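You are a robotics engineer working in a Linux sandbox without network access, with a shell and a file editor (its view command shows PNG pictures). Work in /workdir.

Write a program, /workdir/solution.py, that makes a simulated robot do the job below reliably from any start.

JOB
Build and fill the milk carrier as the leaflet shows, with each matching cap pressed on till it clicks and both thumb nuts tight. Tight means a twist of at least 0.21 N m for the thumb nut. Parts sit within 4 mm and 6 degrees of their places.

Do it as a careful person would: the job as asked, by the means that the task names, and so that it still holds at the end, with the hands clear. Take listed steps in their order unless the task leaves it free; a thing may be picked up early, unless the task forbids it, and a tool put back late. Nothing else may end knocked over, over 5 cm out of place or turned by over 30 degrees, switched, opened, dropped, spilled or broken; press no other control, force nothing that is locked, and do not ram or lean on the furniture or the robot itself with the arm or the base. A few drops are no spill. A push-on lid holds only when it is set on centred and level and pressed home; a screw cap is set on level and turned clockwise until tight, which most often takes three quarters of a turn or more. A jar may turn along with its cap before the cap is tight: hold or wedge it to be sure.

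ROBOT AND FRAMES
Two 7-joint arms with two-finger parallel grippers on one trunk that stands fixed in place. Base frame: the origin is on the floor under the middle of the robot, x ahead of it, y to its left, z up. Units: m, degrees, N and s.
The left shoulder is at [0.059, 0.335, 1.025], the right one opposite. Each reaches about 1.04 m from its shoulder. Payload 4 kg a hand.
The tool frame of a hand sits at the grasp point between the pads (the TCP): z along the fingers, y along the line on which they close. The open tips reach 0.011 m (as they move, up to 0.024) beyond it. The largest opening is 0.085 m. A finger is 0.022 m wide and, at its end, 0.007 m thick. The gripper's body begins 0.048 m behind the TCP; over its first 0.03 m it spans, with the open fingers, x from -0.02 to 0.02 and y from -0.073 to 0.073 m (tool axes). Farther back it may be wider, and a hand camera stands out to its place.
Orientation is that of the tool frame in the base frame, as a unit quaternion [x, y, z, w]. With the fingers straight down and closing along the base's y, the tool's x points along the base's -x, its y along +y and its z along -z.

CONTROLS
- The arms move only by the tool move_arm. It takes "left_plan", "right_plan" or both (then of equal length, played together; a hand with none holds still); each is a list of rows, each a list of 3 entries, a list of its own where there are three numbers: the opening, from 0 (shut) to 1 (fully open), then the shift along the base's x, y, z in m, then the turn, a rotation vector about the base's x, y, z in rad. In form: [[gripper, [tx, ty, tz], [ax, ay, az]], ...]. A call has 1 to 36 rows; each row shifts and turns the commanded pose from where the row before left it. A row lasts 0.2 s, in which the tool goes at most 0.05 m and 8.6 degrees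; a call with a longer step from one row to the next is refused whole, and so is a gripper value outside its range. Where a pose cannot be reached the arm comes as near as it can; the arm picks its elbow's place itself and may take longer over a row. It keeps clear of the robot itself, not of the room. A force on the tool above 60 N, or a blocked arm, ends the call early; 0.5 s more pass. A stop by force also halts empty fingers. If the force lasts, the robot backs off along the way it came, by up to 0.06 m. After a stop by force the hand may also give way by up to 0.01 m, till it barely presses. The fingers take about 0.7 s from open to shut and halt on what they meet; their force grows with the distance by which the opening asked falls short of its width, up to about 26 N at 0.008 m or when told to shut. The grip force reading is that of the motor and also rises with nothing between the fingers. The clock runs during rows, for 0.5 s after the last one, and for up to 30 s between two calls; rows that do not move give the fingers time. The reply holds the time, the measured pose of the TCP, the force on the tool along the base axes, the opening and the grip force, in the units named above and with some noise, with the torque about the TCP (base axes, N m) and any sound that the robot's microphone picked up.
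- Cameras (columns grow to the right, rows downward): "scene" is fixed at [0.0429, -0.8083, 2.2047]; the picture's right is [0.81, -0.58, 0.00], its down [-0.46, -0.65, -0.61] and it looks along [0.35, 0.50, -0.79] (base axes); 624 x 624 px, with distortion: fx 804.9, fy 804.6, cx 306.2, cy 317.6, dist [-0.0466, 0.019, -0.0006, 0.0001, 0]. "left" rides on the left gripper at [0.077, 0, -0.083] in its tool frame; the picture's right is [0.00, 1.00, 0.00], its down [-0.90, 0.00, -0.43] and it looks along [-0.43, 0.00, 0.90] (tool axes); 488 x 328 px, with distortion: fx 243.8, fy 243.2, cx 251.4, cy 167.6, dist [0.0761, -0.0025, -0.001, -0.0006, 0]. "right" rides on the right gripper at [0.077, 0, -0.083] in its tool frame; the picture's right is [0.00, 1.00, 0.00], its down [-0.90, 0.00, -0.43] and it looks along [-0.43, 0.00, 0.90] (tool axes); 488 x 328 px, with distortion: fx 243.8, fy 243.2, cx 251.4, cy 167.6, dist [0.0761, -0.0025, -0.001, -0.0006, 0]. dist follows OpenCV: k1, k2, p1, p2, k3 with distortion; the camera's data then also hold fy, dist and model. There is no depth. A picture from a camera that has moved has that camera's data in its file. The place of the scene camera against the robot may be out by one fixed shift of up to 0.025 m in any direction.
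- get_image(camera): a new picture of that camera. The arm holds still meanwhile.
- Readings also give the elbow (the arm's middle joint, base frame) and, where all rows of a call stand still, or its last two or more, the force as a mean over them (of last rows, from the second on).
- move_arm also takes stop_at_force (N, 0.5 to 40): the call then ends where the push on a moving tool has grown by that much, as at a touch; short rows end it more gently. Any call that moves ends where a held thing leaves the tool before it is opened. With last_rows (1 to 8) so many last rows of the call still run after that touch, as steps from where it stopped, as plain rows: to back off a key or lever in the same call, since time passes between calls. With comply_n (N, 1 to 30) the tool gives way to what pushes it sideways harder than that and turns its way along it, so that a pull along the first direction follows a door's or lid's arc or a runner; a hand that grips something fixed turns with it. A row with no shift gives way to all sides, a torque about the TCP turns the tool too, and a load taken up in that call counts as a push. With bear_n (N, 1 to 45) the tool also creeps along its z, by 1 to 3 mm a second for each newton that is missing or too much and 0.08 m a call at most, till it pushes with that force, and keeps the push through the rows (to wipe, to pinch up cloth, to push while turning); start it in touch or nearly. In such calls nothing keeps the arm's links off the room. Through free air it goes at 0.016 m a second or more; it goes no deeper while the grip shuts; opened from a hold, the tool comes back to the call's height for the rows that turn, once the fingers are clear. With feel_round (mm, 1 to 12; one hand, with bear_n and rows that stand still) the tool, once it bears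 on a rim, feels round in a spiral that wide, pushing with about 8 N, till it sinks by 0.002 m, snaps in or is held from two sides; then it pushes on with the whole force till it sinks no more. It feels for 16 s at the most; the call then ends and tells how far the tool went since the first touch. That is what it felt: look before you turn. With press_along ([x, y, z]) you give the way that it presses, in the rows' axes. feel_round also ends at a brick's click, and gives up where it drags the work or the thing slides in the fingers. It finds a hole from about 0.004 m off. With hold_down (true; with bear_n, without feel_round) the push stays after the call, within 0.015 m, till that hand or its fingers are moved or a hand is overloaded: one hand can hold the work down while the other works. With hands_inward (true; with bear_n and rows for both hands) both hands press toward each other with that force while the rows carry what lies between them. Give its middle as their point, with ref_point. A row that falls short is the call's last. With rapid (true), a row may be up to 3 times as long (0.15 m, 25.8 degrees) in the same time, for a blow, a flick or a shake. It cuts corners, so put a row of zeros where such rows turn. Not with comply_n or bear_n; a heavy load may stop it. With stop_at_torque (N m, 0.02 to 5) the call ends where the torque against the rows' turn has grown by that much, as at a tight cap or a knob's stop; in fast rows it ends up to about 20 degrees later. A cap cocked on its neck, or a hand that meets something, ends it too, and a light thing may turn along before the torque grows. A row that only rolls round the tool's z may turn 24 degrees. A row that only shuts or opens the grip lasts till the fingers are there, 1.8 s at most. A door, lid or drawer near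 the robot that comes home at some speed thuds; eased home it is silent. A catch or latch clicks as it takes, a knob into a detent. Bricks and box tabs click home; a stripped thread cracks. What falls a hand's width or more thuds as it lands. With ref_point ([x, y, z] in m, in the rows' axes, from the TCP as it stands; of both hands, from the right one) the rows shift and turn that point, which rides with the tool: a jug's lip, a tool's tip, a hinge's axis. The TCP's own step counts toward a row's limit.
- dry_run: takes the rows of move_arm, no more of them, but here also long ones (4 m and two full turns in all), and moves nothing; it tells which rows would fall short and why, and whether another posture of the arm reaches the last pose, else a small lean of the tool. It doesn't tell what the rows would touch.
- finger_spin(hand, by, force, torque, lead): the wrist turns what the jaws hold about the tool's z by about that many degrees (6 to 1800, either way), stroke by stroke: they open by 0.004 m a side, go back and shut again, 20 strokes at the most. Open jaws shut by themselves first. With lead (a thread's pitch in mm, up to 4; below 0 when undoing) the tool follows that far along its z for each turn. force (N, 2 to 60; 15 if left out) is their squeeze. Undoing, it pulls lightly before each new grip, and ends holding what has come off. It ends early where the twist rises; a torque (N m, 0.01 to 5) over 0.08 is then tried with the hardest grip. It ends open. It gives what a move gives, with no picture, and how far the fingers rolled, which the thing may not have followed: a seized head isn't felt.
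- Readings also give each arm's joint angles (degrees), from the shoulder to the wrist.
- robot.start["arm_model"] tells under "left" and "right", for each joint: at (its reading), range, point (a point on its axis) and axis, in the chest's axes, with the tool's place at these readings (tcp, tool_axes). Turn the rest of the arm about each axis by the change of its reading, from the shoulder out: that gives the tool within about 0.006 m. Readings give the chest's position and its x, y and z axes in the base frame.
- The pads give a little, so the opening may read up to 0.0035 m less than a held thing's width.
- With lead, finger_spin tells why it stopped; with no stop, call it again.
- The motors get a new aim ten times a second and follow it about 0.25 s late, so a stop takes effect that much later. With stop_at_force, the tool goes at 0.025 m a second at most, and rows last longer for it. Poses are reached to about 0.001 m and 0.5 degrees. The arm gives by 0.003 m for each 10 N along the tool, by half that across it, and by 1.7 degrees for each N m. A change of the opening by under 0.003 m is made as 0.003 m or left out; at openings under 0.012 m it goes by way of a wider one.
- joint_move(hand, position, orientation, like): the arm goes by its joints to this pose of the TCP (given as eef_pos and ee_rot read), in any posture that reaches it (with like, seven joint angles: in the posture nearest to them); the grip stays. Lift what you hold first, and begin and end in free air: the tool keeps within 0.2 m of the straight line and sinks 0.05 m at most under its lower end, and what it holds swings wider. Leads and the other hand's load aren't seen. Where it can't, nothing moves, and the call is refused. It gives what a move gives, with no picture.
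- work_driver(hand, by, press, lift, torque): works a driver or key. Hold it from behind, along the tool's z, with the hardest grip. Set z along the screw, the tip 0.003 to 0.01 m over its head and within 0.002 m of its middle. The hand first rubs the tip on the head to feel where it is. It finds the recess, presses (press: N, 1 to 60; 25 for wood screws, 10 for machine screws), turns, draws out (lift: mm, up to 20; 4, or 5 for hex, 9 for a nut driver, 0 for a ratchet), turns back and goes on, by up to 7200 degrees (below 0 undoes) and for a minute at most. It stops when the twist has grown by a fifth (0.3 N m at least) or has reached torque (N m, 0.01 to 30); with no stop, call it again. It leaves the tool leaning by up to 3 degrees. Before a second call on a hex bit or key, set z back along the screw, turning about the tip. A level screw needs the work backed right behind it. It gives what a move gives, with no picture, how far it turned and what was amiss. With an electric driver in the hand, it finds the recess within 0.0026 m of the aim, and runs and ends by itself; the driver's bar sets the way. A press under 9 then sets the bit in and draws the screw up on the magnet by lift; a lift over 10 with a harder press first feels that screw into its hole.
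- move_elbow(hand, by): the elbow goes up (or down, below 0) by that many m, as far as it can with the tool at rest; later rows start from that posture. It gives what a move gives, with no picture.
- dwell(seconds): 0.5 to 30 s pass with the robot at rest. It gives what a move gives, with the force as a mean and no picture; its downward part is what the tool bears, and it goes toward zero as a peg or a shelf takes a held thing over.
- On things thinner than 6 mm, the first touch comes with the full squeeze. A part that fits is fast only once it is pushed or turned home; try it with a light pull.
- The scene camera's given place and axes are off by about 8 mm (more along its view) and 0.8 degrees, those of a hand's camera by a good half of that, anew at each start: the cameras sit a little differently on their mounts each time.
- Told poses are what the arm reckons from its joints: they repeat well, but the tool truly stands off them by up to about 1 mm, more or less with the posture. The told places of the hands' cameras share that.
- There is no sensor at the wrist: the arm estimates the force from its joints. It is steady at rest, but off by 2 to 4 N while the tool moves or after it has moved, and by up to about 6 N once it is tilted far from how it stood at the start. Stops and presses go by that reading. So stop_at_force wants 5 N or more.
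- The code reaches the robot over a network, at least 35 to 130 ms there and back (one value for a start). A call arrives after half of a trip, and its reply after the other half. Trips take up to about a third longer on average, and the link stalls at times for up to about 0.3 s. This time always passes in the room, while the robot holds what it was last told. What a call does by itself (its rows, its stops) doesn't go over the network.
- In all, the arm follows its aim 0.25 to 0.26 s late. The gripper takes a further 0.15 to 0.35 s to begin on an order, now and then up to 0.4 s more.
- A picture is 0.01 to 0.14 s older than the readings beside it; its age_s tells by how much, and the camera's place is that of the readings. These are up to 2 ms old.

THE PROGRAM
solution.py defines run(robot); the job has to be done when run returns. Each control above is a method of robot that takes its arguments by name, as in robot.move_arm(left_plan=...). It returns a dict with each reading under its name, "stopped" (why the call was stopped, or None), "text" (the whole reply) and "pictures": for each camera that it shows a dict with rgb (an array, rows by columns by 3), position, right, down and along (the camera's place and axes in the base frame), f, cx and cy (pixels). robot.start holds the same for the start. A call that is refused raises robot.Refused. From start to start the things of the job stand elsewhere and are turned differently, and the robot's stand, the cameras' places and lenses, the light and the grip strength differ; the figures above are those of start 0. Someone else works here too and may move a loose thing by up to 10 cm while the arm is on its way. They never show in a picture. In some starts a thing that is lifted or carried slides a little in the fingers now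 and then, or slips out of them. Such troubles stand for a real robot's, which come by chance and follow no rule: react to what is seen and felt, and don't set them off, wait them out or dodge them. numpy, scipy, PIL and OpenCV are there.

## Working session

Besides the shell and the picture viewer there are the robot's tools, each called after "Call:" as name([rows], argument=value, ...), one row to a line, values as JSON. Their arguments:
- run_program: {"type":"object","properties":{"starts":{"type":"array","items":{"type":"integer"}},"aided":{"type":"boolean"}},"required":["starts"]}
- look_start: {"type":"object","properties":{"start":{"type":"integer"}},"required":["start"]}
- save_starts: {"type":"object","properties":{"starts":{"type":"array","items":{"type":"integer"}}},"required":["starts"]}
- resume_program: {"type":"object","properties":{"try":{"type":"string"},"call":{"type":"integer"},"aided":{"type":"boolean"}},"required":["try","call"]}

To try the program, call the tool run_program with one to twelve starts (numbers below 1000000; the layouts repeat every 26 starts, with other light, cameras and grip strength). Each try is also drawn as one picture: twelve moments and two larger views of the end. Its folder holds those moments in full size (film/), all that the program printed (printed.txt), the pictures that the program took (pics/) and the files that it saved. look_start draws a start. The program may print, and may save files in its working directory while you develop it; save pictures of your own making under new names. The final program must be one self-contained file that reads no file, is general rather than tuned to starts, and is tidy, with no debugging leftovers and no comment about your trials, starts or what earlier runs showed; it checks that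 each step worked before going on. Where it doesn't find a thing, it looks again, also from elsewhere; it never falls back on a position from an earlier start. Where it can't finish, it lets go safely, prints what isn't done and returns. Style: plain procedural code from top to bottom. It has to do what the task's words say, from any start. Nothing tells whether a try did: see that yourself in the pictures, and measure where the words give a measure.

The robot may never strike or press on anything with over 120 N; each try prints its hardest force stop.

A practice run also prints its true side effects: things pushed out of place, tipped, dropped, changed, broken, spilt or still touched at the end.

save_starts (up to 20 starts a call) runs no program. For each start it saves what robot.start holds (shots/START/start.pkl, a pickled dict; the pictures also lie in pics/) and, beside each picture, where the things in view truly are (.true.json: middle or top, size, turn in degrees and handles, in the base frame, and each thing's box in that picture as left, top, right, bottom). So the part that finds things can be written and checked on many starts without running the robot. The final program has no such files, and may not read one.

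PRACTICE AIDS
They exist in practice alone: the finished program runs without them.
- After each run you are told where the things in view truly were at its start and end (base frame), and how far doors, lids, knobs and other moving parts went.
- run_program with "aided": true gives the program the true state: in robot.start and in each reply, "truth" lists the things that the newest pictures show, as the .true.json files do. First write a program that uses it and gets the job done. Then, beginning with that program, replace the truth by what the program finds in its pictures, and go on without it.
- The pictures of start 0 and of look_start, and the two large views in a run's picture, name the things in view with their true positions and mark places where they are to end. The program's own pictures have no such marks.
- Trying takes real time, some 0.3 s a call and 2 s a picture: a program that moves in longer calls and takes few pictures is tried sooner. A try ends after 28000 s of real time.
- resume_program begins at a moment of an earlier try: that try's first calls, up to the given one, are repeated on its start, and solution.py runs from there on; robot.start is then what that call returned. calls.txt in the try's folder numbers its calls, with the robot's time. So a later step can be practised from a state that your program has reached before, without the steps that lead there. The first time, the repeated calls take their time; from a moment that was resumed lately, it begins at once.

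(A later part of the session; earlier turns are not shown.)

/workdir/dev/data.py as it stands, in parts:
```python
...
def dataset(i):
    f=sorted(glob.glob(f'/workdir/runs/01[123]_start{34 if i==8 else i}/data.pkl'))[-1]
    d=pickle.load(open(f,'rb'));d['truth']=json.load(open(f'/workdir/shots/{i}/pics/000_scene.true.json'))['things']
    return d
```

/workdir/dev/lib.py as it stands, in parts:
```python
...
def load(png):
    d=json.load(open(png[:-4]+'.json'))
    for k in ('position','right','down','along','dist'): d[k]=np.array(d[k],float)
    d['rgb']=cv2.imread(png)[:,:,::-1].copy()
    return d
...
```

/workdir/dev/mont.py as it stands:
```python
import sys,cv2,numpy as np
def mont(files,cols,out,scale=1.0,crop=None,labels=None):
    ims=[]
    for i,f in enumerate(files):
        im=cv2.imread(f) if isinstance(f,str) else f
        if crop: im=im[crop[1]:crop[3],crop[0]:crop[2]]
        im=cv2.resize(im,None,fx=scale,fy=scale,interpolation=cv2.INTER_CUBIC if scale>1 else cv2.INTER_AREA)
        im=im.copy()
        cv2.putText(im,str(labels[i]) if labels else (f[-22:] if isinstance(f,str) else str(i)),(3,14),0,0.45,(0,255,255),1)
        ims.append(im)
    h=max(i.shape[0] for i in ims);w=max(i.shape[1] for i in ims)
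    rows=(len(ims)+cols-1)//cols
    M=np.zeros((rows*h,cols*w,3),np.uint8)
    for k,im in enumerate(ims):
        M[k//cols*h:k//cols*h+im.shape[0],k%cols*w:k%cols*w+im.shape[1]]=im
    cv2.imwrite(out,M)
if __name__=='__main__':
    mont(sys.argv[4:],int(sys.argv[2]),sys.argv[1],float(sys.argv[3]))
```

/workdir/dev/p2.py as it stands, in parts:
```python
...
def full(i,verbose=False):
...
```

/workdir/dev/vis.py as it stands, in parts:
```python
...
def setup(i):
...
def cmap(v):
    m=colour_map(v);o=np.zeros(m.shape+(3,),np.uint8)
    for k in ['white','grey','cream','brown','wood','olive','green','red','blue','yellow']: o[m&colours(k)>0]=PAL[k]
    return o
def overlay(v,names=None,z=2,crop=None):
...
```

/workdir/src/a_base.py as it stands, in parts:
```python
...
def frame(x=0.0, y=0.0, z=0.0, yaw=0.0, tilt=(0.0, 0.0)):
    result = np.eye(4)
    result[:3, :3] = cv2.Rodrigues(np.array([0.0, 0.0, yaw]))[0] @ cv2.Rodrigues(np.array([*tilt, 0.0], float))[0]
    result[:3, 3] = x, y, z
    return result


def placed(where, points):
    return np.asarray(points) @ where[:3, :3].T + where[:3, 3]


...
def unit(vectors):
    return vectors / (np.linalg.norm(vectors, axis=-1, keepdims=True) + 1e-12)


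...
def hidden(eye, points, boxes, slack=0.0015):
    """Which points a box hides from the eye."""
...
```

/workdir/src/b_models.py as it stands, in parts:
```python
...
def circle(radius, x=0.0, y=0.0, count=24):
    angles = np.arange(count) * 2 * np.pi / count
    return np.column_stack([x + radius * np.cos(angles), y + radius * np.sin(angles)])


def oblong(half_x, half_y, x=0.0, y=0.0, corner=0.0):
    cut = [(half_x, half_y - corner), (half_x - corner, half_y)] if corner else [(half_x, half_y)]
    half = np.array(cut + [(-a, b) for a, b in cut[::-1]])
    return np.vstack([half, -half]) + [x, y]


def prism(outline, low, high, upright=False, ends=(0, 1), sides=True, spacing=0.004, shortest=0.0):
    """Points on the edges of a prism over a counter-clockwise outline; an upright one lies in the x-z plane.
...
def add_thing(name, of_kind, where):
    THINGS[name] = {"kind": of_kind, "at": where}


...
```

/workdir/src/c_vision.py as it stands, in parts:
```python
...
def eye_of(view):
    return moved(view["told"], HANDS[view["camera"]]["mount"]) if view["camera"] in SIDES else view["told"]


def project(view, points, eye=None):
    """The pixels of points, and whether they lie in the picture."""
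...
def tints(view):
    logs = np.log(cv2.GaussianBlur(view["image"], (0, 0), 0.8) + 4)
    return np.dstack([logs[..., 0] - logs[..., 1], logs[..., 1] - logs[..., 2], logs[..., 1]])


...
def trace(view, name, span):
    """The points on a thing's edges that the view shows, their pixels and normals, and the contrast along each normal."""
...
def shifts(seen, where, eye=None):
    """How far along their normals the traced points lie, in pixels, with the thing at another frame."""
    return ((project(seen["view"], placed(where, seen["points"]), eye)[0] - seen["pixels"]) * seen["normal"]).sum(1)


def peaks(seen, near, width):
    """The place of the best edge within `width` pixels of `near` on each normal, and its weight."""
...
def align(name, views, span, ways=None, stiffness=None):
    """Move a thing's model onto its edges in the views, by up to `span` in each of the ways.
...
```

```bash
cd /workdir; cat dev/data.py dev/vis.py dev/p1.py dev/p2.py dev/survey_data.py
```

```text
In -45 layouts left arm reaches floor only at full stretch (paths between must be reach-checked).
import pickle,glob,json,numpy as np
def dataset(i):
    f=sorted(glob.glob(f'/workdir/runs/01[123]_start{34 if i==8 else i}/data.pkl'))[-1]
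    d=pickle.load(open(f,'rb'));d['truth']=json.load(open(f'/workdir/shots/{i}/pics/000_scene.true.json'))['things']
    return d
import sys,time,glob,pickle;sys.path.insert(0,'/workdir/dev')
for f in sorted(glob.glob('/workdir/src/*.py')): exec(compile(open(f).read(),f,'exec'))
from data import dataset
from mont import mont
np.set_printoptions(precision=4,suppress=True,linewidth=170)
def setup(i):
    d=dataset(i)
    class R: start=d['start']
    begin(R);V=[]
    for c in d['shots']:
        h=c['cam']
        if h!='scene': STATE['reply']={h+'_eef_pos':c['tcp'],h+'_ee_rot':c['quat'],h+'_opening':c['opening']}
        v=make_view(h,c);v['tag']=c['tag'];V.append(v)
    STATE['reply']=d['start']
    for h in SIDES: STATE[h+' grey']=table_grey([v for v in V if v['camera']==h])
    return d,V
PAL={'grey':(110,110,110),'white':(255,255,255),'wood':(90,150,210),'brown':(40,60,130),'red':(0,0,255),'green':(0,255,0),'olive':(60,120,60),'blue':(255,80,0),'yellow':(0,255,255),'cream':(200,255,255)}
def cmap(v):
    m=colour_map(v);o=np.zeros(m.shape+(3,),np.uint8)
    for k in ['white','grey','cream','brown','wood','olive','green','red','blue','yellow']: o[m&colours(k)>0]=PAL[k]
    return o
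def overlay(v,names=None,z=2,crop=None):
    im=cv2.resize(np.clip(v['image'][:,:,::-1]*1.3,0,255).astype(np.uint8),None,fx=z,fy=z,interpolation=cv2.INTER_CUBIC)
    for n in names or THINGS:
        s=trace(v,n,0.001)
        if not s: continue
        pl,w=peaks(s,np.zeros(len(s['pixels'])),1.5)
        for p,a,b in zip(s['pixels'],pl,w):
            cv2.circle(im,tuple((((p+.5)*z-.5)*16).astype(int).tolist()),14,(0,255,0) if b>.3 and abs(a)<.8 else (255,0,255),-1,cv2.LINE_AA,4)
    return im if crop is None else im[crop[1]*z:crop[3]*z,crop[0]*z:crop[2]*z]
exec(open('/workdir/dev/vis.py').read())
def tr(d,n): return [t for t in d['truth'] if n in t['name']]
def analyse(i,verbose=False):
    d,V=setup(i);t0=time.time()
    S=[v for v in V if v['tag']=='survey'];H=[v for v in V if v['camera']!='scene']
    if verbose: STATE['debug']=lambda n,w,s,e,f:print('   ',n,w[:2,3],round(yaw_of(w)/DEG),round(s,2),round(e,2),f)
    F=np.array(tr(d,'floor')[0]['centre'])
    add_thing('floor','floor',search('floor',1,S[1:3],F+[.05,.1,0],0.4,span=0.012,least=0.9,step=0.01)[0])
    calibrate(H,['floor'])
    head=np.arctan2(F[1],F[0])
    if abs(wrapped(yaw_of(THINGS['floor']['at'])-head))>np.pi/2: THINGS['floor']['at']=THINGS['floor']['at']@frame(yaw=np.pi)
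    f=THINGS['floor']['at']
    ok=search('rack',1,H,f[:3,3],0.45,span=0.012,least=0.8,step=0.008)
    if not ok: print(i,'no rack');return d,V
    add_thing('rack','rack',ok[0])
    for n,k,y,z in RACK: add_thing(n,k,THINGS['rack']['at']@frame(0,y,z))
    return d,V
if __name__=='__main__':
  for i in map(int,sys.argv[1:]):
    t0=time.time();d,V=analyse(i,True)
    f=THINGS['floor']['at'];t=tr(d,'floor')[0]
    print(i,'floor',((f[:2,3]-t['centre'][:2])*1000).round(1),round(wrapped(yaw_of(f)-(t['yaw']+90)*DEG,np.pi)/DEG,1),[(HANDS[s]['mount']*1000).round(1) for s in SIDES],round(time.time()-t0,1))
    if 'rack' in THINGS:
        f=THINGS['rack']['at'];t=tr(d,'long')[0];print('  rack',((f[:2,3]-t['centre'][:2])*1000).round(1),round(wrapped(yaw_of(f)-(t['yaw'])*DEG)/DEG,1))
  mont([overlay(v) for v in V[:4]],2,'/tmp/m.png',1)
from p1 import *
import p1
def full(i,verbose=False):
    d,V=analyse(i);H=[v for v in V if v['camera']!='scene'];S=[v for v in V if v['tag']=='survey']
    if verbose: STATE['debug']=lambda n,w,s,e,f:print('   ',n,w[:2,3],round(yaw_of(w)/DEG),round(s,2),round(e,2),f)
    f=THINGS['floor']['at'];r=THINGS['rack']['at'];miss=[]
    for n,*_ in RACK[::-1]: align(n,H,0.003)
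    head=np.arctan2(*(r-f)[1::-1,3])-np.pi/2
    mid=placed(frame(*f[:3,3],head),[-0.22,0.6,0])
    add_thing('table','table',search('table',1,S,mid,0.3,span=0.012,least=0.8,step=0.012,yaws=head+np.arange(-21,22,1.5)*DEG)[0])
    head=yaw_of(THINGS['table']['at']);mid=placed(frame(*f[:3,3],head),[0.22,0,0])
    add_thing('leaflet','leaflet',search('leaflet',1,V,mid,0.25,span=0.008,least=0.8,step=0.008,yaws=head+np.arange(-30,31,2)*DEG)[0])
    for k,n in LOOSE.items():
        W=search(k,n,H,f[:3,3],0.68)
        for j,w in enumerate(W): add_thing(f'{k} {j+1}',k,w)
        if len(W)<n: miss.append(k)
    for n,t in THINGS.items():
        if t['kind'] in('cap','bottle'): t['paint']=paint_of(n,H)
    for k in('cap','bottle'):
        if sorted(str(t['paint']) for t in THINGS.values() if t['kind']==k)!=['green']*2+['red']*2: miss.append('paint '+k)
    return d,V,miss
if __name__=='__main__':
  for i in map(int,sys.argv[2:]):
    t0=time.time();d,V,miss=full(i,sys.argv[1]=='v')
    out=[]
    for key,k in (('floor','floor'),('end b','end board'),('side b','side board'),('long','long divider'),('short','short divider'),('block','block'),('bottle','bottle'),('bar','bar'),('nut','nut')):
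        for t in tr(d,key):
            c=[(placed(T['at'],[0,0.003 if k=='end board' else 0,0])[:2]-t['centre'][:2])*1000 for T in THINGS.values() if T['kind']==k]
            e=min(c,key=np.linalg.norm) if c else np.array([99,99.]);out.append(e)
    tb=np.linalg.inv(THINGS['table']['at'])
    print(i,miss,np.linalg.norm(out,axis=1).round(1).tolist(),'floor in table',(tb@THINGS['floor']['at'])[:2,3].round(3),round(yaw_of(THINGS['table']['at'])/DEG,1),round(time.time()-t0))
    pickle.dump({'things':dict(THINGS),'mount':{s:HANDS[s]['mount'] for s in SIDES},'err':out},open(f'/tmp/lay{i}.pkl','wb'))
  mont([overlay(v) for v in V if v['tag']=='survey'],2,'/tmp/m.png',1)
import sys,time,pickle; sys.path.insert(0,'/workdir/dev')
exec(open('/workdir/src/a_base.py').read())
shots=[]
def shot(h,tag):
    c=dict(STATE['robot'].get_image(camera=h)['pictures'][h]);r=STATE['reply']
    c.update(cam=h,tag=tag,tcp=r[h+'_eef_pos'],quat=r[h+'_ee_rot'],joints=r[h+'_joint angles'],elbow=r[h+'_elbow'],opening=r[h+'_opening'],aim=HANDS[h]['aim'])
    shots.append(c)
    d,b,ro=posture(h,HANDS[h]['aim'])
    print(h,tag,np.round(HANDS[h]['aim'],3),r[h+'_joint angles'],r[h+'_elbow'],d.round(3),(b/DEG).round(),(ro/DEG).round(),r['clock'],file=LOG)
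def view(h,target,dist,heading,roll,lean):
    for k in sorted(range(-8,10),key=abs):
        R=(Rotation.from_rotvec([0,0,heading])*Rotation.from_rotvec([0,-(lean+k*4*DEG),0])*Rotation.from_rotvec([0,0,roll])).as_matrix()@DOWN
        T=np.eye(4);T[:3,:3]=R
        d=dist
        while True:
            T[:3,3]=target-R@CAMERA_AXES[:,2]*d-R@CAMERA_AT
            if T[2,3]>0.995 or d>0.7:break
            d+=0.01
        q=pose_of(h,T)
        if reach(h,q)[0]>0.003 and d<0.7: return q
def go(h,q,tag):
    if q is None: print('no view',h,tag);return
    s=move(h,q,rest=1)
    if s: print(h,tag,s)
    shot(h,tag)
def run(robot):
    global LOG;LOG=open('log.txt','w')
    begin(robot)
    fl=[t for t in robot.start['truth'] if t['name']=='carrier floor'][0];ld=[t for t in robot.start['truth'] if t['name']=='long divider'][0]
    H=round(ld['yaw']/45)*45*DEG;F=np.array(fl['centre']);F[2]=0.75
    ex=np.array([np.cos(H),np.sin(H),0]);ey=np.array([-ex[1],ex[0],0])
    def park(h):
        a=azimuth(h,HANDS[h]['home']);p=HANDS[h]['shoulder']+0.38*np.array([np.cos(a),np.sin(a),0])
        return np.array([p[0],p[1],1.1,a,0,-15*DEG])
    for h in SIDES:
        q=HANDS[h]['aim'].copy();q[2]=1.1
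        s=move(h,q,park(h));print(h,'park',s,STATE['reply'][h+'_joint angles'],STATE['reply'][h+'_elbow'],file=LOG)
    tg=[F+ey*o-ex*0.02 for o in(0.33,0.1,-0.16,-0.40)]
    for h in SIDES:
        for t in tg:
            if min(SIDES,key=lambda s:np.linalg.norm(t-HANDS[s]['shoulder']))==h: go(h,view(h,t,0.45,H,0,26*DEG),'survey')
        for roll,lean in((-80,15),(0,26),(80,15)):
            go(h,view(h,F,0.36,azimuth(h,F),roll*DEG,lean*DEG),'cal')
        move(h,park(h))
    c=dict(robot.get_image(camera='scene')['pictures']['scene']);c.update(cam='scene',tag='scene');shots.append(c)
    pickle.dump({'start':robot.start,'shots':shots},open('data.pkl','wb'));LOG.close()
```

View /workdir/start0/pics/000_scene.png

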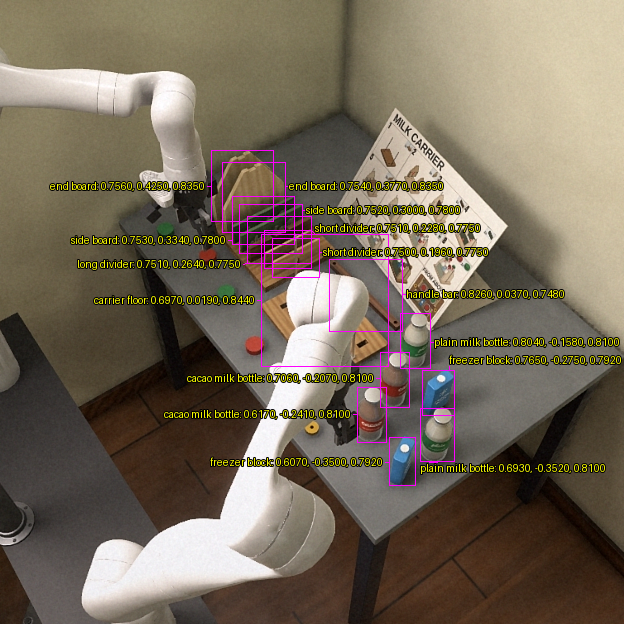

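```bash
cd /workdir/dev; export OMP_NUM_THREADS=1; ls /tmp/lay*.pkl | wc -l; cat mont.py; python p2.py v 3 | grep -E "bottle|^3"; python - <<'E'
import json
for t in json.load(open('/workdir/shots/3/pics/000_scene.true.json'))['things']: print(t)
E
```

```text
26
import sys,cv2,numpy as np
def mont(files,cols,out,scale=1.0,crop=None,labels=None):
    ims=[]
    for i,f in enumerate(files):
        im=cv2.imread(f) if isinstance(f,str) else f
        if crop: im=im[crop[1]:crop[3],crop[0]:crop[2]]
        im=cv2.resize(im,None,fx=scale,fy=scale,interpolation=cv2.INTER_CUBIC if scale>1 else cv2.INTER_AREA)
        im=im.copy()
        cv2.putText(im,str(labels[i]) if labels else (f[-22:] if isinstance(f,str) else str(i)),(3,14),0,0.45,(0,255,255),1)
        ims.append(im)
    h=max(i.shape[0] for i in ims);w=max(i.shape[1] for i in ims)
    rows=(len(ims)+cols-1)//cols
    M=np.zeros((rows*h,cols*w,3),np.uint8)
    for k,im in enumerate(ims):
        M[k//cols*h:k//cols*h+im.shape[0],k%cols*w:k%cols*w+im.shape[1]]=im
    cv2.imwrite(out,M)
if __name__=='__main__':
    mont(sys.argv[4:],int(sys.argv[2]),sys.argv[1],float(sys.argv[3]))
    bottle [ 0.6278 -0.2807] 0 0.79 0.64 0
    bottle [0.5678 0.0093] 0 0.76 0.12 0
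    bottle [ 0.7678 -0.3857] 0 0.75 0.67 0
    bottle [ 0.5678 -0.4007] 0 0.67 0.3 0
    bottle [0.5178 0.2643] 0 0.64 0.18 0
    bottle [ 0.5928 -0.3957] 0 0.6 0.34 0
    bottle [ 0.5378 -0.4807] 0 0.59 0.35 0
    bottle [ 0.9928 -0.2207] 0 0.57 0.28 0
    bottle [0.7378 0.4093] 0 0.57 0.18 0
    bottle [ 0.5578 -0.4307] 0 0.57 0.3 0
    bottle [ 0.9828 -0.3357] 0 0.55 0.45 0
3 ['bottle', 'paint cap', 'paint bottle'] [0.4, 0.2, 0.5, 0.9, 1.0, 0.7, 1.0, 0.7, 0.9, 1.2, 0.4, 1.1, 120.1, 228.4, 1.1, 0.3] floor in table [ 0.233 -0.588] 0.1 20
{'name': 'carrier floor', 'centre': [0.718, -0.091, 0.844], 'size': [0.248, 0.176, 0.209], 'yaw': -86.0, 'tilt': 0, 'foot_top_z': [0.74, 0.949], 'box': [262, 165, 392, 371]}
{'name': 'end board', 'centre': [0.705, 0.333, 0.835], 'size': [0.016, 0.166, 0.178], 'yaw': -102.0, 'tilt': 0, 'foot_top_z': [0.746, 0.924], 'box': [257, 94, 337, 174]}
{'name': 'side board', 'centre': [0.687, 0.244, 0.78], 'size': [0.171, 0.008, 0.07], 'yaw': -12.0, 'tilt': 0, 'foot_top_z': [0.745, 0.815], 'box': [248, 165, 334, 197]}
{'name': 'short divider', 'centre': [0.665, 0.14, 0.775], 'size': [0.006, 0.128, 0.06], 'yaw': -102.0, 'tilt': 0, 'foot_top_z': [0.745, 0.805], 'box': [249, 198, 317, 226]}
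{'name': 'freezer block', 'centre': [0.679, -0.439, 0.792], 'size': [0.026, 0.054, 0.104], 'yaw': 2.0, 'tilt': 0, 'foot_top_z': [0.74, 0.844], 'box': [308, 439, 336, 523]}
{'name': 'end board', 'centre': [0.695, 0.286, 0.835], 'size': [0.016, 0.166, 0.178], 'yaw': -102.0, 'tilt': 0, 'foot_top_z': [0.746, 0.924], 'box': [252, 105, 335, 182]}
{'name': 'side board', 'centre': [0.68, 0.211, 0.78], 'size': [0.171, 0.008, 0.07], 'yaw': -12.0, 'tilt': 0, 'foot_top_z': [0.745, 0.815], 'box': [245, 173, 333, 206]}
{'name': 'short divider', 'centre': [0.659, 0.109, 0.775], 'size': [0.006, 0.128, 0.06], 'yaw': -102.0, 'tilt': 0, 'foot_top_z': [0.745, 0.805], 'box': [246, 208, 315, 236]}
{'name': 'freezer block', 'centre': [0.517, -0.092, 0.792], 'size': [0.026, 0.054, 0.104], 'yaw': -112.0, 'tilt': 0, 'foot_top_z': [0.74, 0.844], 'box': [175, 265, 218, 325]}
{'name': 'long divider', 'centre': [0.672, 0.176, 0.775], 'size': [0.171, 0.012, 0.06], 'yaw': -12.0, 'tilt': 0, 'foot_top_z': [0.745, 0.805], 'box': [242, 187, 330, 217]}
{'name': 'handle bar', 'centre': [0.854, -0.038, 0.748], 'size': [0.24, 0.017, 0.016], 'yaw': -97.0, 'tilt': 0, 'foot_top_z': [0.74, 0.756], 'box': [388, 237, 409, 335]}
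{'name': 'plain milk bottle', 'centre': [0.627, -0.284, 0.81], 'size': [0.054, 0.054, 0.14], 'yaw': 5.0, 'tilt': 0, 'foot_top_z': [0.74, 0.88], 'box': [251, 330, 292, 421]}
{'name': 'cacao milk bottle', 'centre': [0.77, -0.391, 0.81], 'size': [0.054, 0.054, 0.14], 'yaw': -37.0, 'tilt': 0, 'foot_top_z': [0.74, 0.88], 'box': [364, 388, 414, 482]}
{'name': 'cacao milk bottle', 'centre': [0.582, -0.395, 0.81], 'size': [0.054, 0.054, 0.14], 'yaw': 68.0, 'tilt': 0, 'foot_top_z': [0.74, 0.88], 'box': [214, 401, 263, 496]}
{'name': 'plain milk bottle', 'centre': [0.521, -0.486, 0.81], 'size': [0.054, 0.054, 0.14], 'yaw': -41.0, 'tilt': 0, 'foot_top_z': [0.74, 0.88], 'box': [155, 473, 214, 570]}
{'name': 'thumb nut', 'centre': [0.582, -0.119, 0.748], 'size': [0.028, 0.028, 0.016], 'yaw': 149.0, 'tilt': 0, 'foot_top_z': [0.74, 0.756], 'box': [232, 314, 250, 331]}
```

```bash
cd /workdir/dev; export OMP_NUM_THREADS=1; cat > b1.py <<'E'
exec(open('/workdir/dev/vis.py').read())
def load(i):
    d,V=setup(i);L=pickle.load(open(f'/tmp/lay{i}.pkl','rb'))
    THINGS.update({k:v for k,v in L['things'].items() if v['kind']!='bottle'})
    for s in SIDES: HANDS[s]['mount']=L['mount'][s]
    for j,t in enumerate([t for t in d['truth'] if 'bottle' in t['name']]): add_thing(f'bottle {j+1}','bottle',frame(*t['centre'][:2],TABLE));THINGS[f'bottle {j+1}']['paint']='red' if 'cacao' in t['name'] else 'green'
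    return d,V
if __name__=='__main__':
    d,V=load(int(sys.argv[1]));S=[v for v in V if v['tag']=='survey']
    v=S[-1]
    mont([overlay(v,z=3),cv2.resize(cmap(v),None,fx=1.5,fy=1.5,interpolation=cv2.INTER_NEAREST)],1,'/tmp/m.png',1)
E
python b1.py 3
```

```text
(no output)
```

View /tmp/m.png

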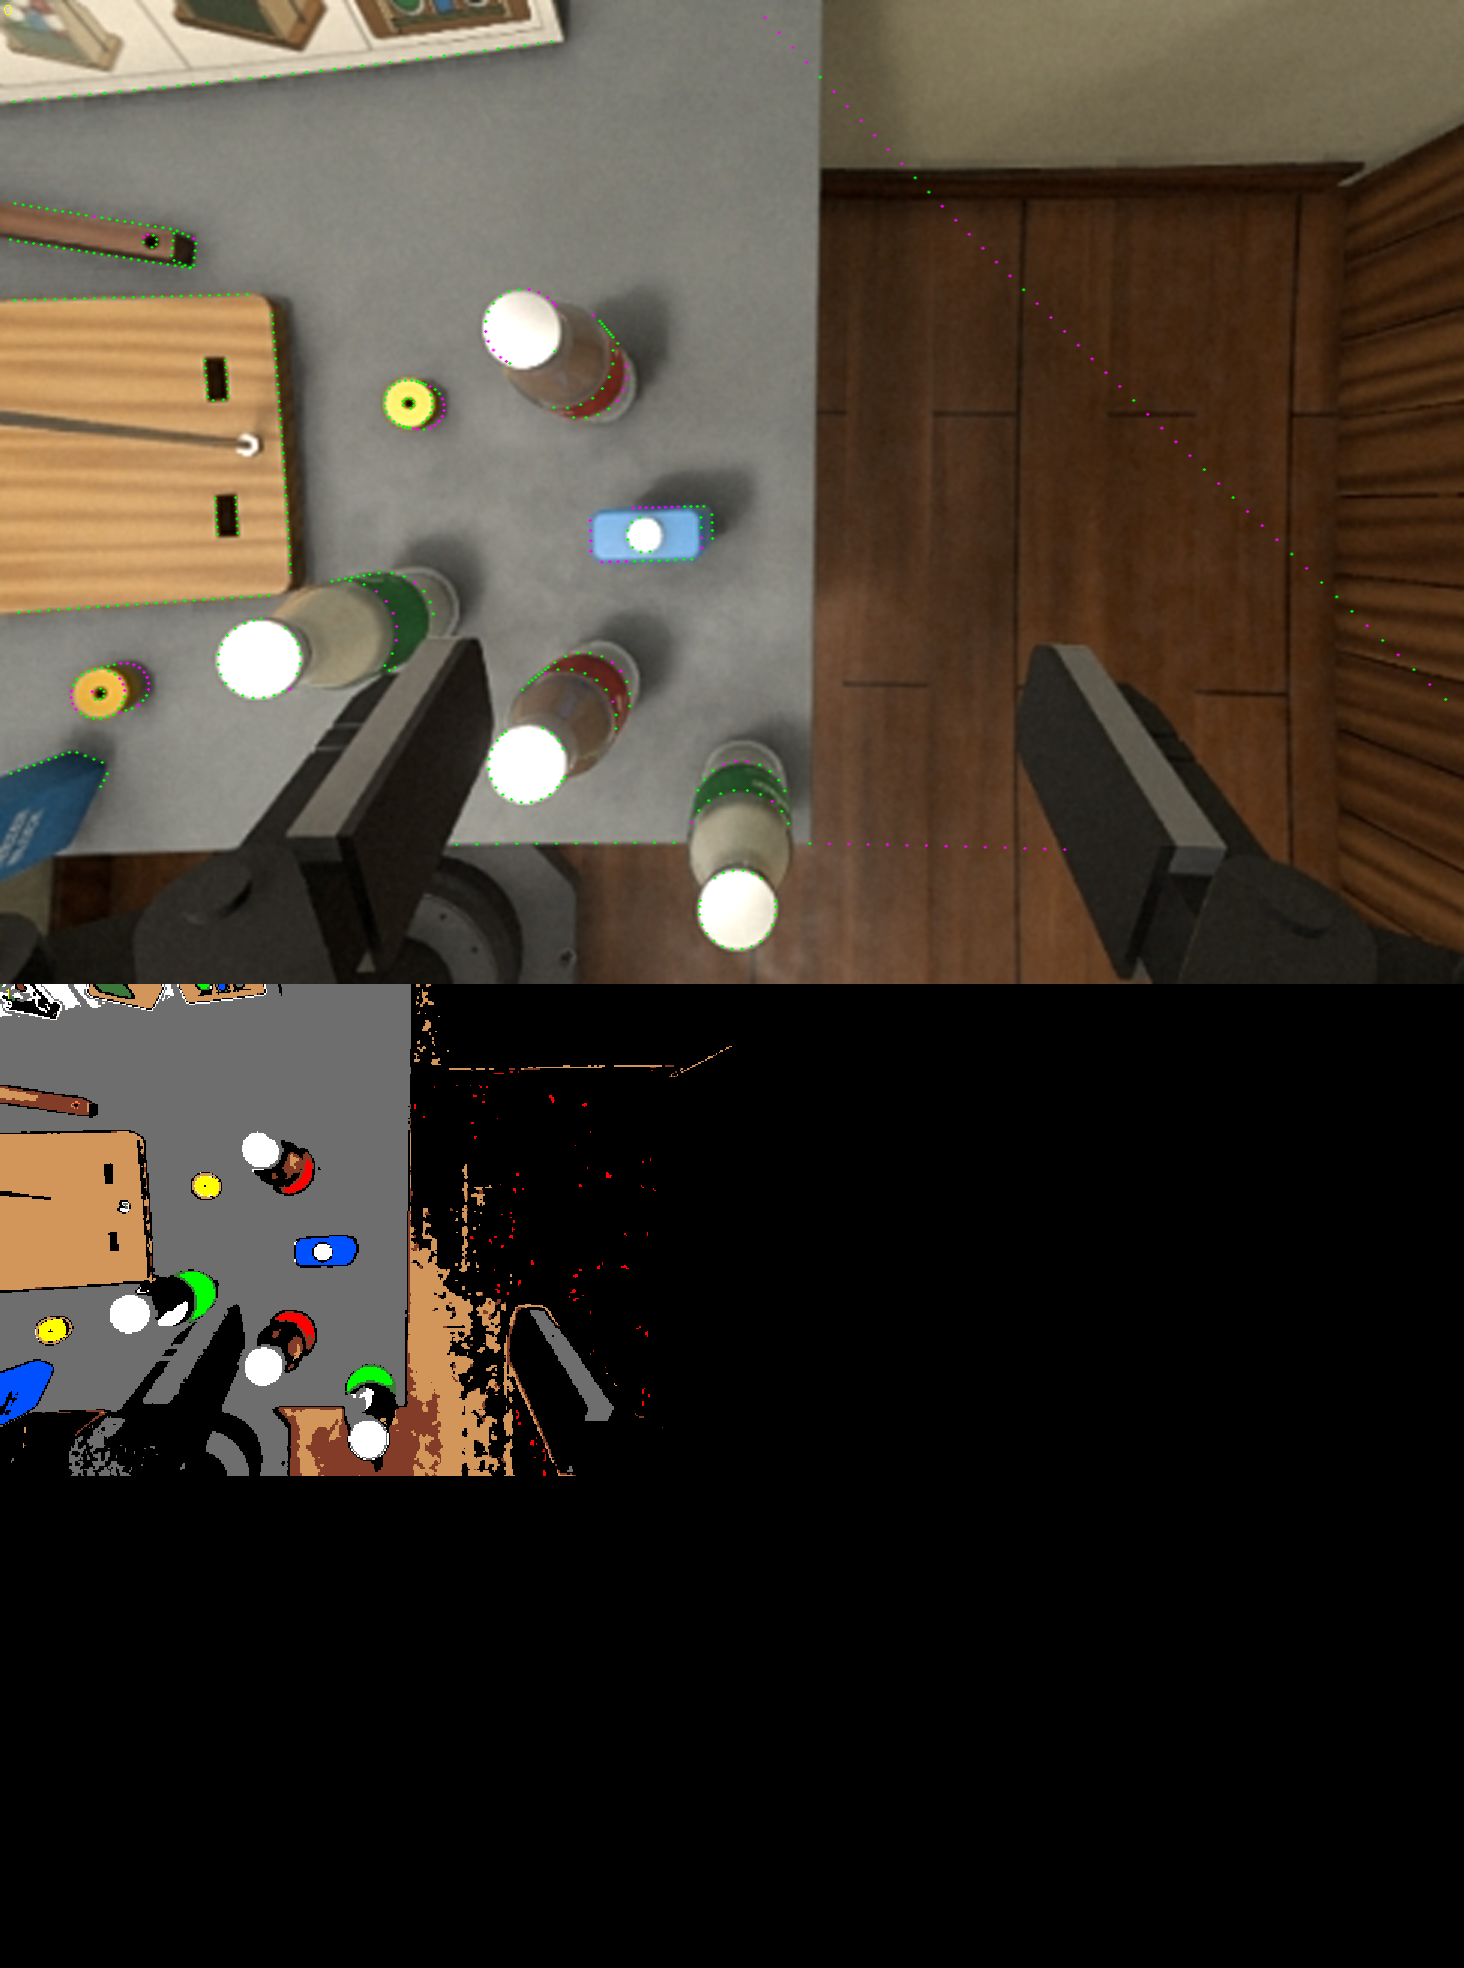

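```bash
cd /workdir/dev; export OMP_NUM_THREADS=1; cat > b2.py <<'E'
from b1 import *
ims=[]
for i in (8,15,19,11):
    d=dataset(i);ims.append(d['shots'][-1]['rgb'][:,:,::-1].copy())
mont(ims,2,'/tmp/m.png',0.8)
rows=[]
for i in range(0,26):
    d,V=load(i);T=[]
    for v in V:
        if v['camera']=='scene': continue
        t=tints(v)-STATE[v['camera']+' grey']
        for n in THINGS:
            if THINGS[n]['kind']!='bottle': continue
            p=placed(THINGS[n]['at'],np.c_[circle(0.009,count=6),np.full(6,.14)]);px,ins=project(v,p)
            if ins.all() and not hidden(eye_of(v)[:3,3],p,v['hand'],-0.01).any(): T.append(np.median(t[px[:,1].round().astype(int),px[:,0].round().astype(int)],0))
    T=np.array(T);print(i,len(T),np.percentile(T,[15,50,85],axis=0).T.round(2).tolist(),STATE['right grey'].round(2))
E
python b2.py
```

```text
0 13 [[0.01, 0.03, 0.03], [0.0, 0.06, 0.1], [0.36, 0.42, 0.62]] [0.05 0.09 4.8 ]
1 7 [[-0.01, 0.03, 0.04], [-0.04, 0.03, 0.04], [0.39, 0.52, 0.8]] [0.01 0.05 4.67]
2 6 [[0.02, 0.03, 0.04], [-0.03, -0.03, 0.03], [0.41, 0.84, 0.9]] [-0.02  0.03  4.64]
3 8 [[0.0, 0.02, 0.03], [-0.05, -0.01, 0.04], [0.32, 0.71, 0.79]] [0.01 0.07 4.61]
4 10 [[0.03, 0.03, 0.04], [0.0, 0.06, 0.1], [0.32, 0.46, 0.67]] [-0.03 -0.    4.88]
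5 4 [[-0.05, -0.01, 0.03], [-0.09, -0.03, 0.03], [0.28, 0.48, 0.66]] [0.06 0.12 4.84]
6 11 [[-0.01, 0.03, 0.03], [-0.05, 0.01, 0.07], [0.37, 0.53, 0.86]] [0.06 0.14 4.59]
7 11 [[-0.06, 0.02, 0.03], [-0.1, 0.02, 0.04], [0.46, 0.59, 0.96]] [0.06 0.13 4.59]
8 8 [[0.02, 0.03, 0.04], [-0.04, 0.04, 0.08], [0.4, 0.49, 0.73]] [0.01 0.07 4.77]
9 6 [[-0.0, 0.03, 0.04], [-0.03, 0.05, 0.09], [0.25, 0.47, 0.81]] [0.   0.03 4.75]
10 6 [[-0.03, 0.01, 0.03], [-0.07, -0.01, 0.06], [0.3, 0.47, 0.58]] [0.01 0.07 4.96]
11 8 [[-0.03, 0.02, 0.03], [-0.09, 0.01, 0.05], [0.44, 0.57, 0.86]] [0.04 0.12 4.69]
12 12 [[-0.0, 0.02, 0.03], [-0.04, -0.01, 0.05], [0.42, 0.71, 0.88]] [0.01 0.1  4.63]
13 8 [[-0.05, 0.01, 0.04], [-0.04, 0.02, 0.09], [0.4, 0.59, 0.76]] [0.05 0.07 4.8 ]
14 12 [[-0.03, 0.02, 0.03], [-0.05, 0.02, 0.05], [0.31, 0.37, 0.65]] [0.03 0.06 4.91]
15 6 [[0.03, 0.04, 0.04], [0.05, 0.07, 0.09], [0.18, 0.23, 0.33]] [0.04 0.12 4.95]
16 7 [[0.0, 0.03, 0.04], [-0.0, 0.05, 0.09], [0.15, 0.29, 0.8]] [-0.04 -0.02  4.7 ]
17 6 [[-0.05, -0.04, 0.03], [-0.07, -0.05, 0.02], [0.31, 0.54, 0.57]] [0.07 0.09 4.95]
18 7 [[-0.0, 0.02, 0.03], [-0.02, -0.01, 0.04], [0.27, 0.81, 0.86]] [-0.02  0.01  4.7 ]
19 8 [[0.02, 0.03, 0.04], [-0.03, 0.04, 0.1], [0.26, 0.46, 0.71]] [-0.06  0.05  4.73]
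20 5 [[-0.02, 0.02, 0.04], [-0.04, -0.0, 0.07], [0.14, 0.62, 0.88]] [0.02 0.05 4.62]
21 9 [[-0.0, 0.03, 0.03], [-0.06, 0.01, 0.05], [0.41, 0.63, 0.79]] [-0.01  0.06  4.76]
22 11 [[-0.0, 0.03, 0.04], [-0.03, 0.04, 0.08], [0.41, 0.55, 0.8]] [0.01 0.04 4.63]
23 10 [[-0.04, 0.03, 0.04], [-0.07, 0.05, 0.08], [0.4, 0.51, 0.81]] [0.05 0.1  4.74]
24 7 [[-0.03, 0.01, 0.03], [-0.05, 0.01, 0.06], [0.23, 0.48, 0.59]] [0.02 0.06 4.95]
25 12 [[-0.0, 0.03, 0.03], [-0.04, 0.02, 0.06], [0.42, 0.53, 0.73]] [0.01 0.07 4.79]
```

View /tmp/m.png

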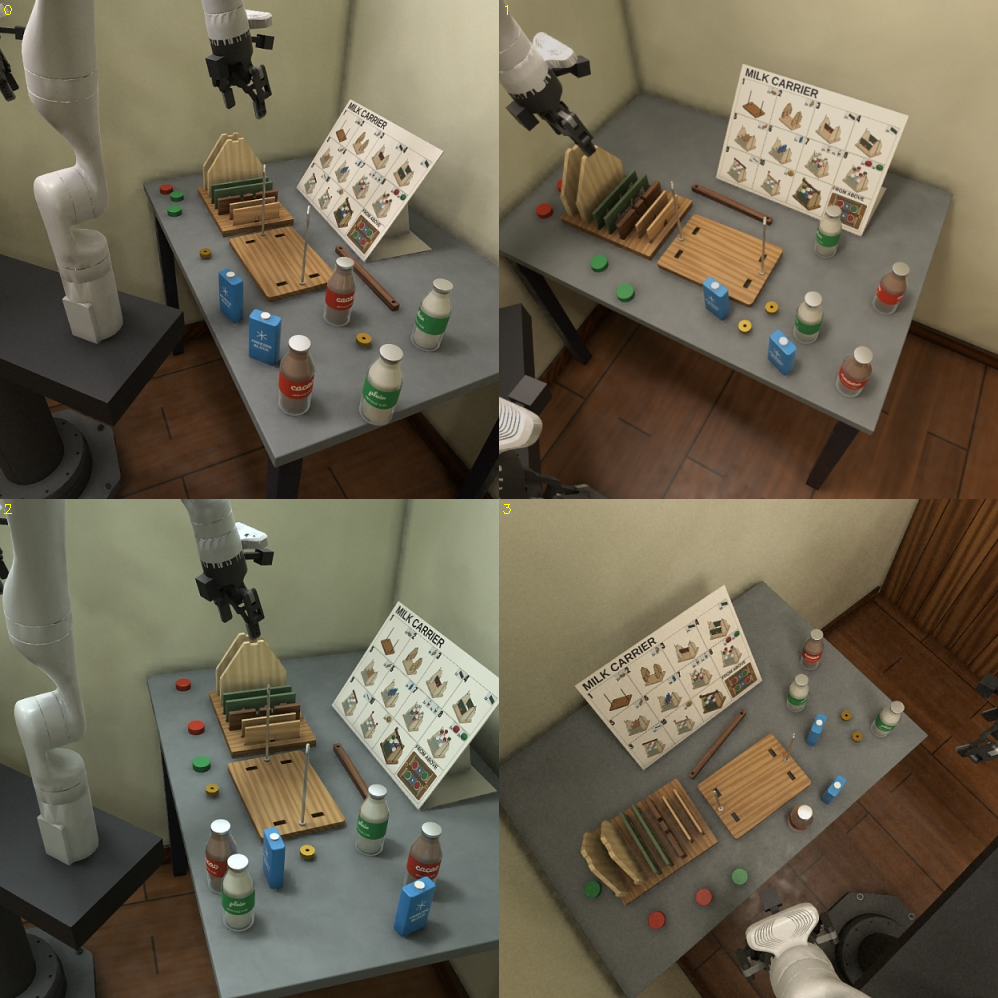

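```bash
cd /workdir/dev; export OMP_NUM_THREADS=1; cat > b3.py <<'E'
from b1 import *
# fit radii / heights of edge rings over many views
def resid(name,V,edges):
    k=THINGS[name]['kind'];old=KINDS[k]['edges'];KINDS[k]['edges']=edges;out=[]
    for v in V:
        s=trace(v,name,0.002)
        if s:
            pl,w=peaks(s,np.zeros(len(s['pixels'])),2.5);out.append((s,pl,w,THINGS[name]['at'].copy()))
    KINDS[k]['edges']=old
    return out
sets={'lip':('bottle',prism(circle(0.0165),0.131,0.14,ends=(1,),sides=False)),'labtop':('bottle',prism(circle(0.027),0.038,0.08,ends=(1,),sides=False)),
'lablow':('bottle',prism(circle(0.027),0.038,0.08,ends=(0,),sides=False)),'foot':('bottle',prism(circle(0.027),0.0,0.08,ends=(0,),sides=False)),
'plug':('block',prism(circle(0.009,count=12),0.1,0.104,ends=(1,),sides=False)),'btop':('block',prism(oblong(0.027,0.013,corner=0.003),0,0.1,shortest=0.01,ends=(1,),sides=False)),
'bfoot':('block',prism(oblong(0.027,0.013,corner=0.003),0,0.1,shortest=0.01,ends=(0,),sides=False)),
'captop':('cap',prism(circle(0.02),0,0.015,ends=(1,),sides=False)),'capfoot':('cap',prism(circle(0.02),0,0.015,ends=(0,),sides=False)),
'nuttop':('nut',prism(circle(0.014),0,0.016,ends=(1,),sides=False)),'nutfoot':('nut',prism(circle(0.014),0,0.016,ends=(0,),sides=False))}
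R={k:[] for k in sets}
for i in (0,1,2,5,7,12,16,17,18,19,25):
    d,V=load(i);V=[v for v in V if v['camera']!='scene']
    for n in THINGS:
        if THINGS[n]['kind']=='bottle': align(n,V,0.002)
    for k,(kd,e) in sets.items():
        for n in THINGS:
            if THINGS[n]['kind']!=kd: continue
            for s,pl,w,at in resid(n,V,e):
                P=s['points'];cols=[]
                if kd=='block' and k!='plug': dirs=[np.c_[np.sign(P[:,0])*(np.abs(P[:,0])>.0265),0*P[:,0],0*P[:,0]],np.c_[0*P[:,0],np.sign(P[:,1])*(np.abs(P[:,1])>.0125),0*P[:,0]]]
                else: dirs=[unit(P*[1,1,0])]
                for dv in dirs+[np.array([0,0,1.])]:
                    s2=dict(s,points=P+1e-3*dv);cols.append(shifts(s2,at))
                R[k].append(np.c_[np.array(cols).T,pl,w])
for k in R:
    A=np.vstack(R[k]);w=A[:,-1];b=A[:,-2];M=A[:,:-2];x=np.zeros(M.shape[1])
    for _ in range(20):
        t=w/(1+((b-M@x)/.5)**2);x=np.linalg.solve(M.T@(M*t[:,None]),M.T@(t*b))
    print(k,len(A),'d(mm) [r.., z]',x.round(2),'share',np.mean((w>.3)*(np.abs(b-M@x)<.8)).round(2))
E
python b3.py
```

```text
lip 2004 d(mm) [r.., z] [ 0.23 -0.47] share 0.88
labtop 1750 d(mm) [r.., z] [0.47 3.27] share 0.74
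lablow 2162 d(mm) [r.., z] [0.02 4.96] share 0.69
foot 2475 d(mm) [r.., z] [-0.19  1.47] share 0.82
plug 411 d(mm) [r.., z] [-0.55 -0.01] share 0.85
btop 2213 d(mm) [r.., z] [-0.47 -0.63 -1.4 ] share 0.8
bfoot 1791 d(mm) [r.., z] [-0.2  -0.32  0.88] share 0.84
captop 3270 d(mm) [r.., z] [ 0.01 -0.19] share 0.91
capfoot 2085 d(mm) [r.., z] [-0.04  0.06] share 0.87
nuttop 2760 d(mm) [r.., z] [ 0.02 -0.31] share 0.97
nutfoot 1629 d(mm) [r.., z] [-1.46 -0.21] share 0.55
```

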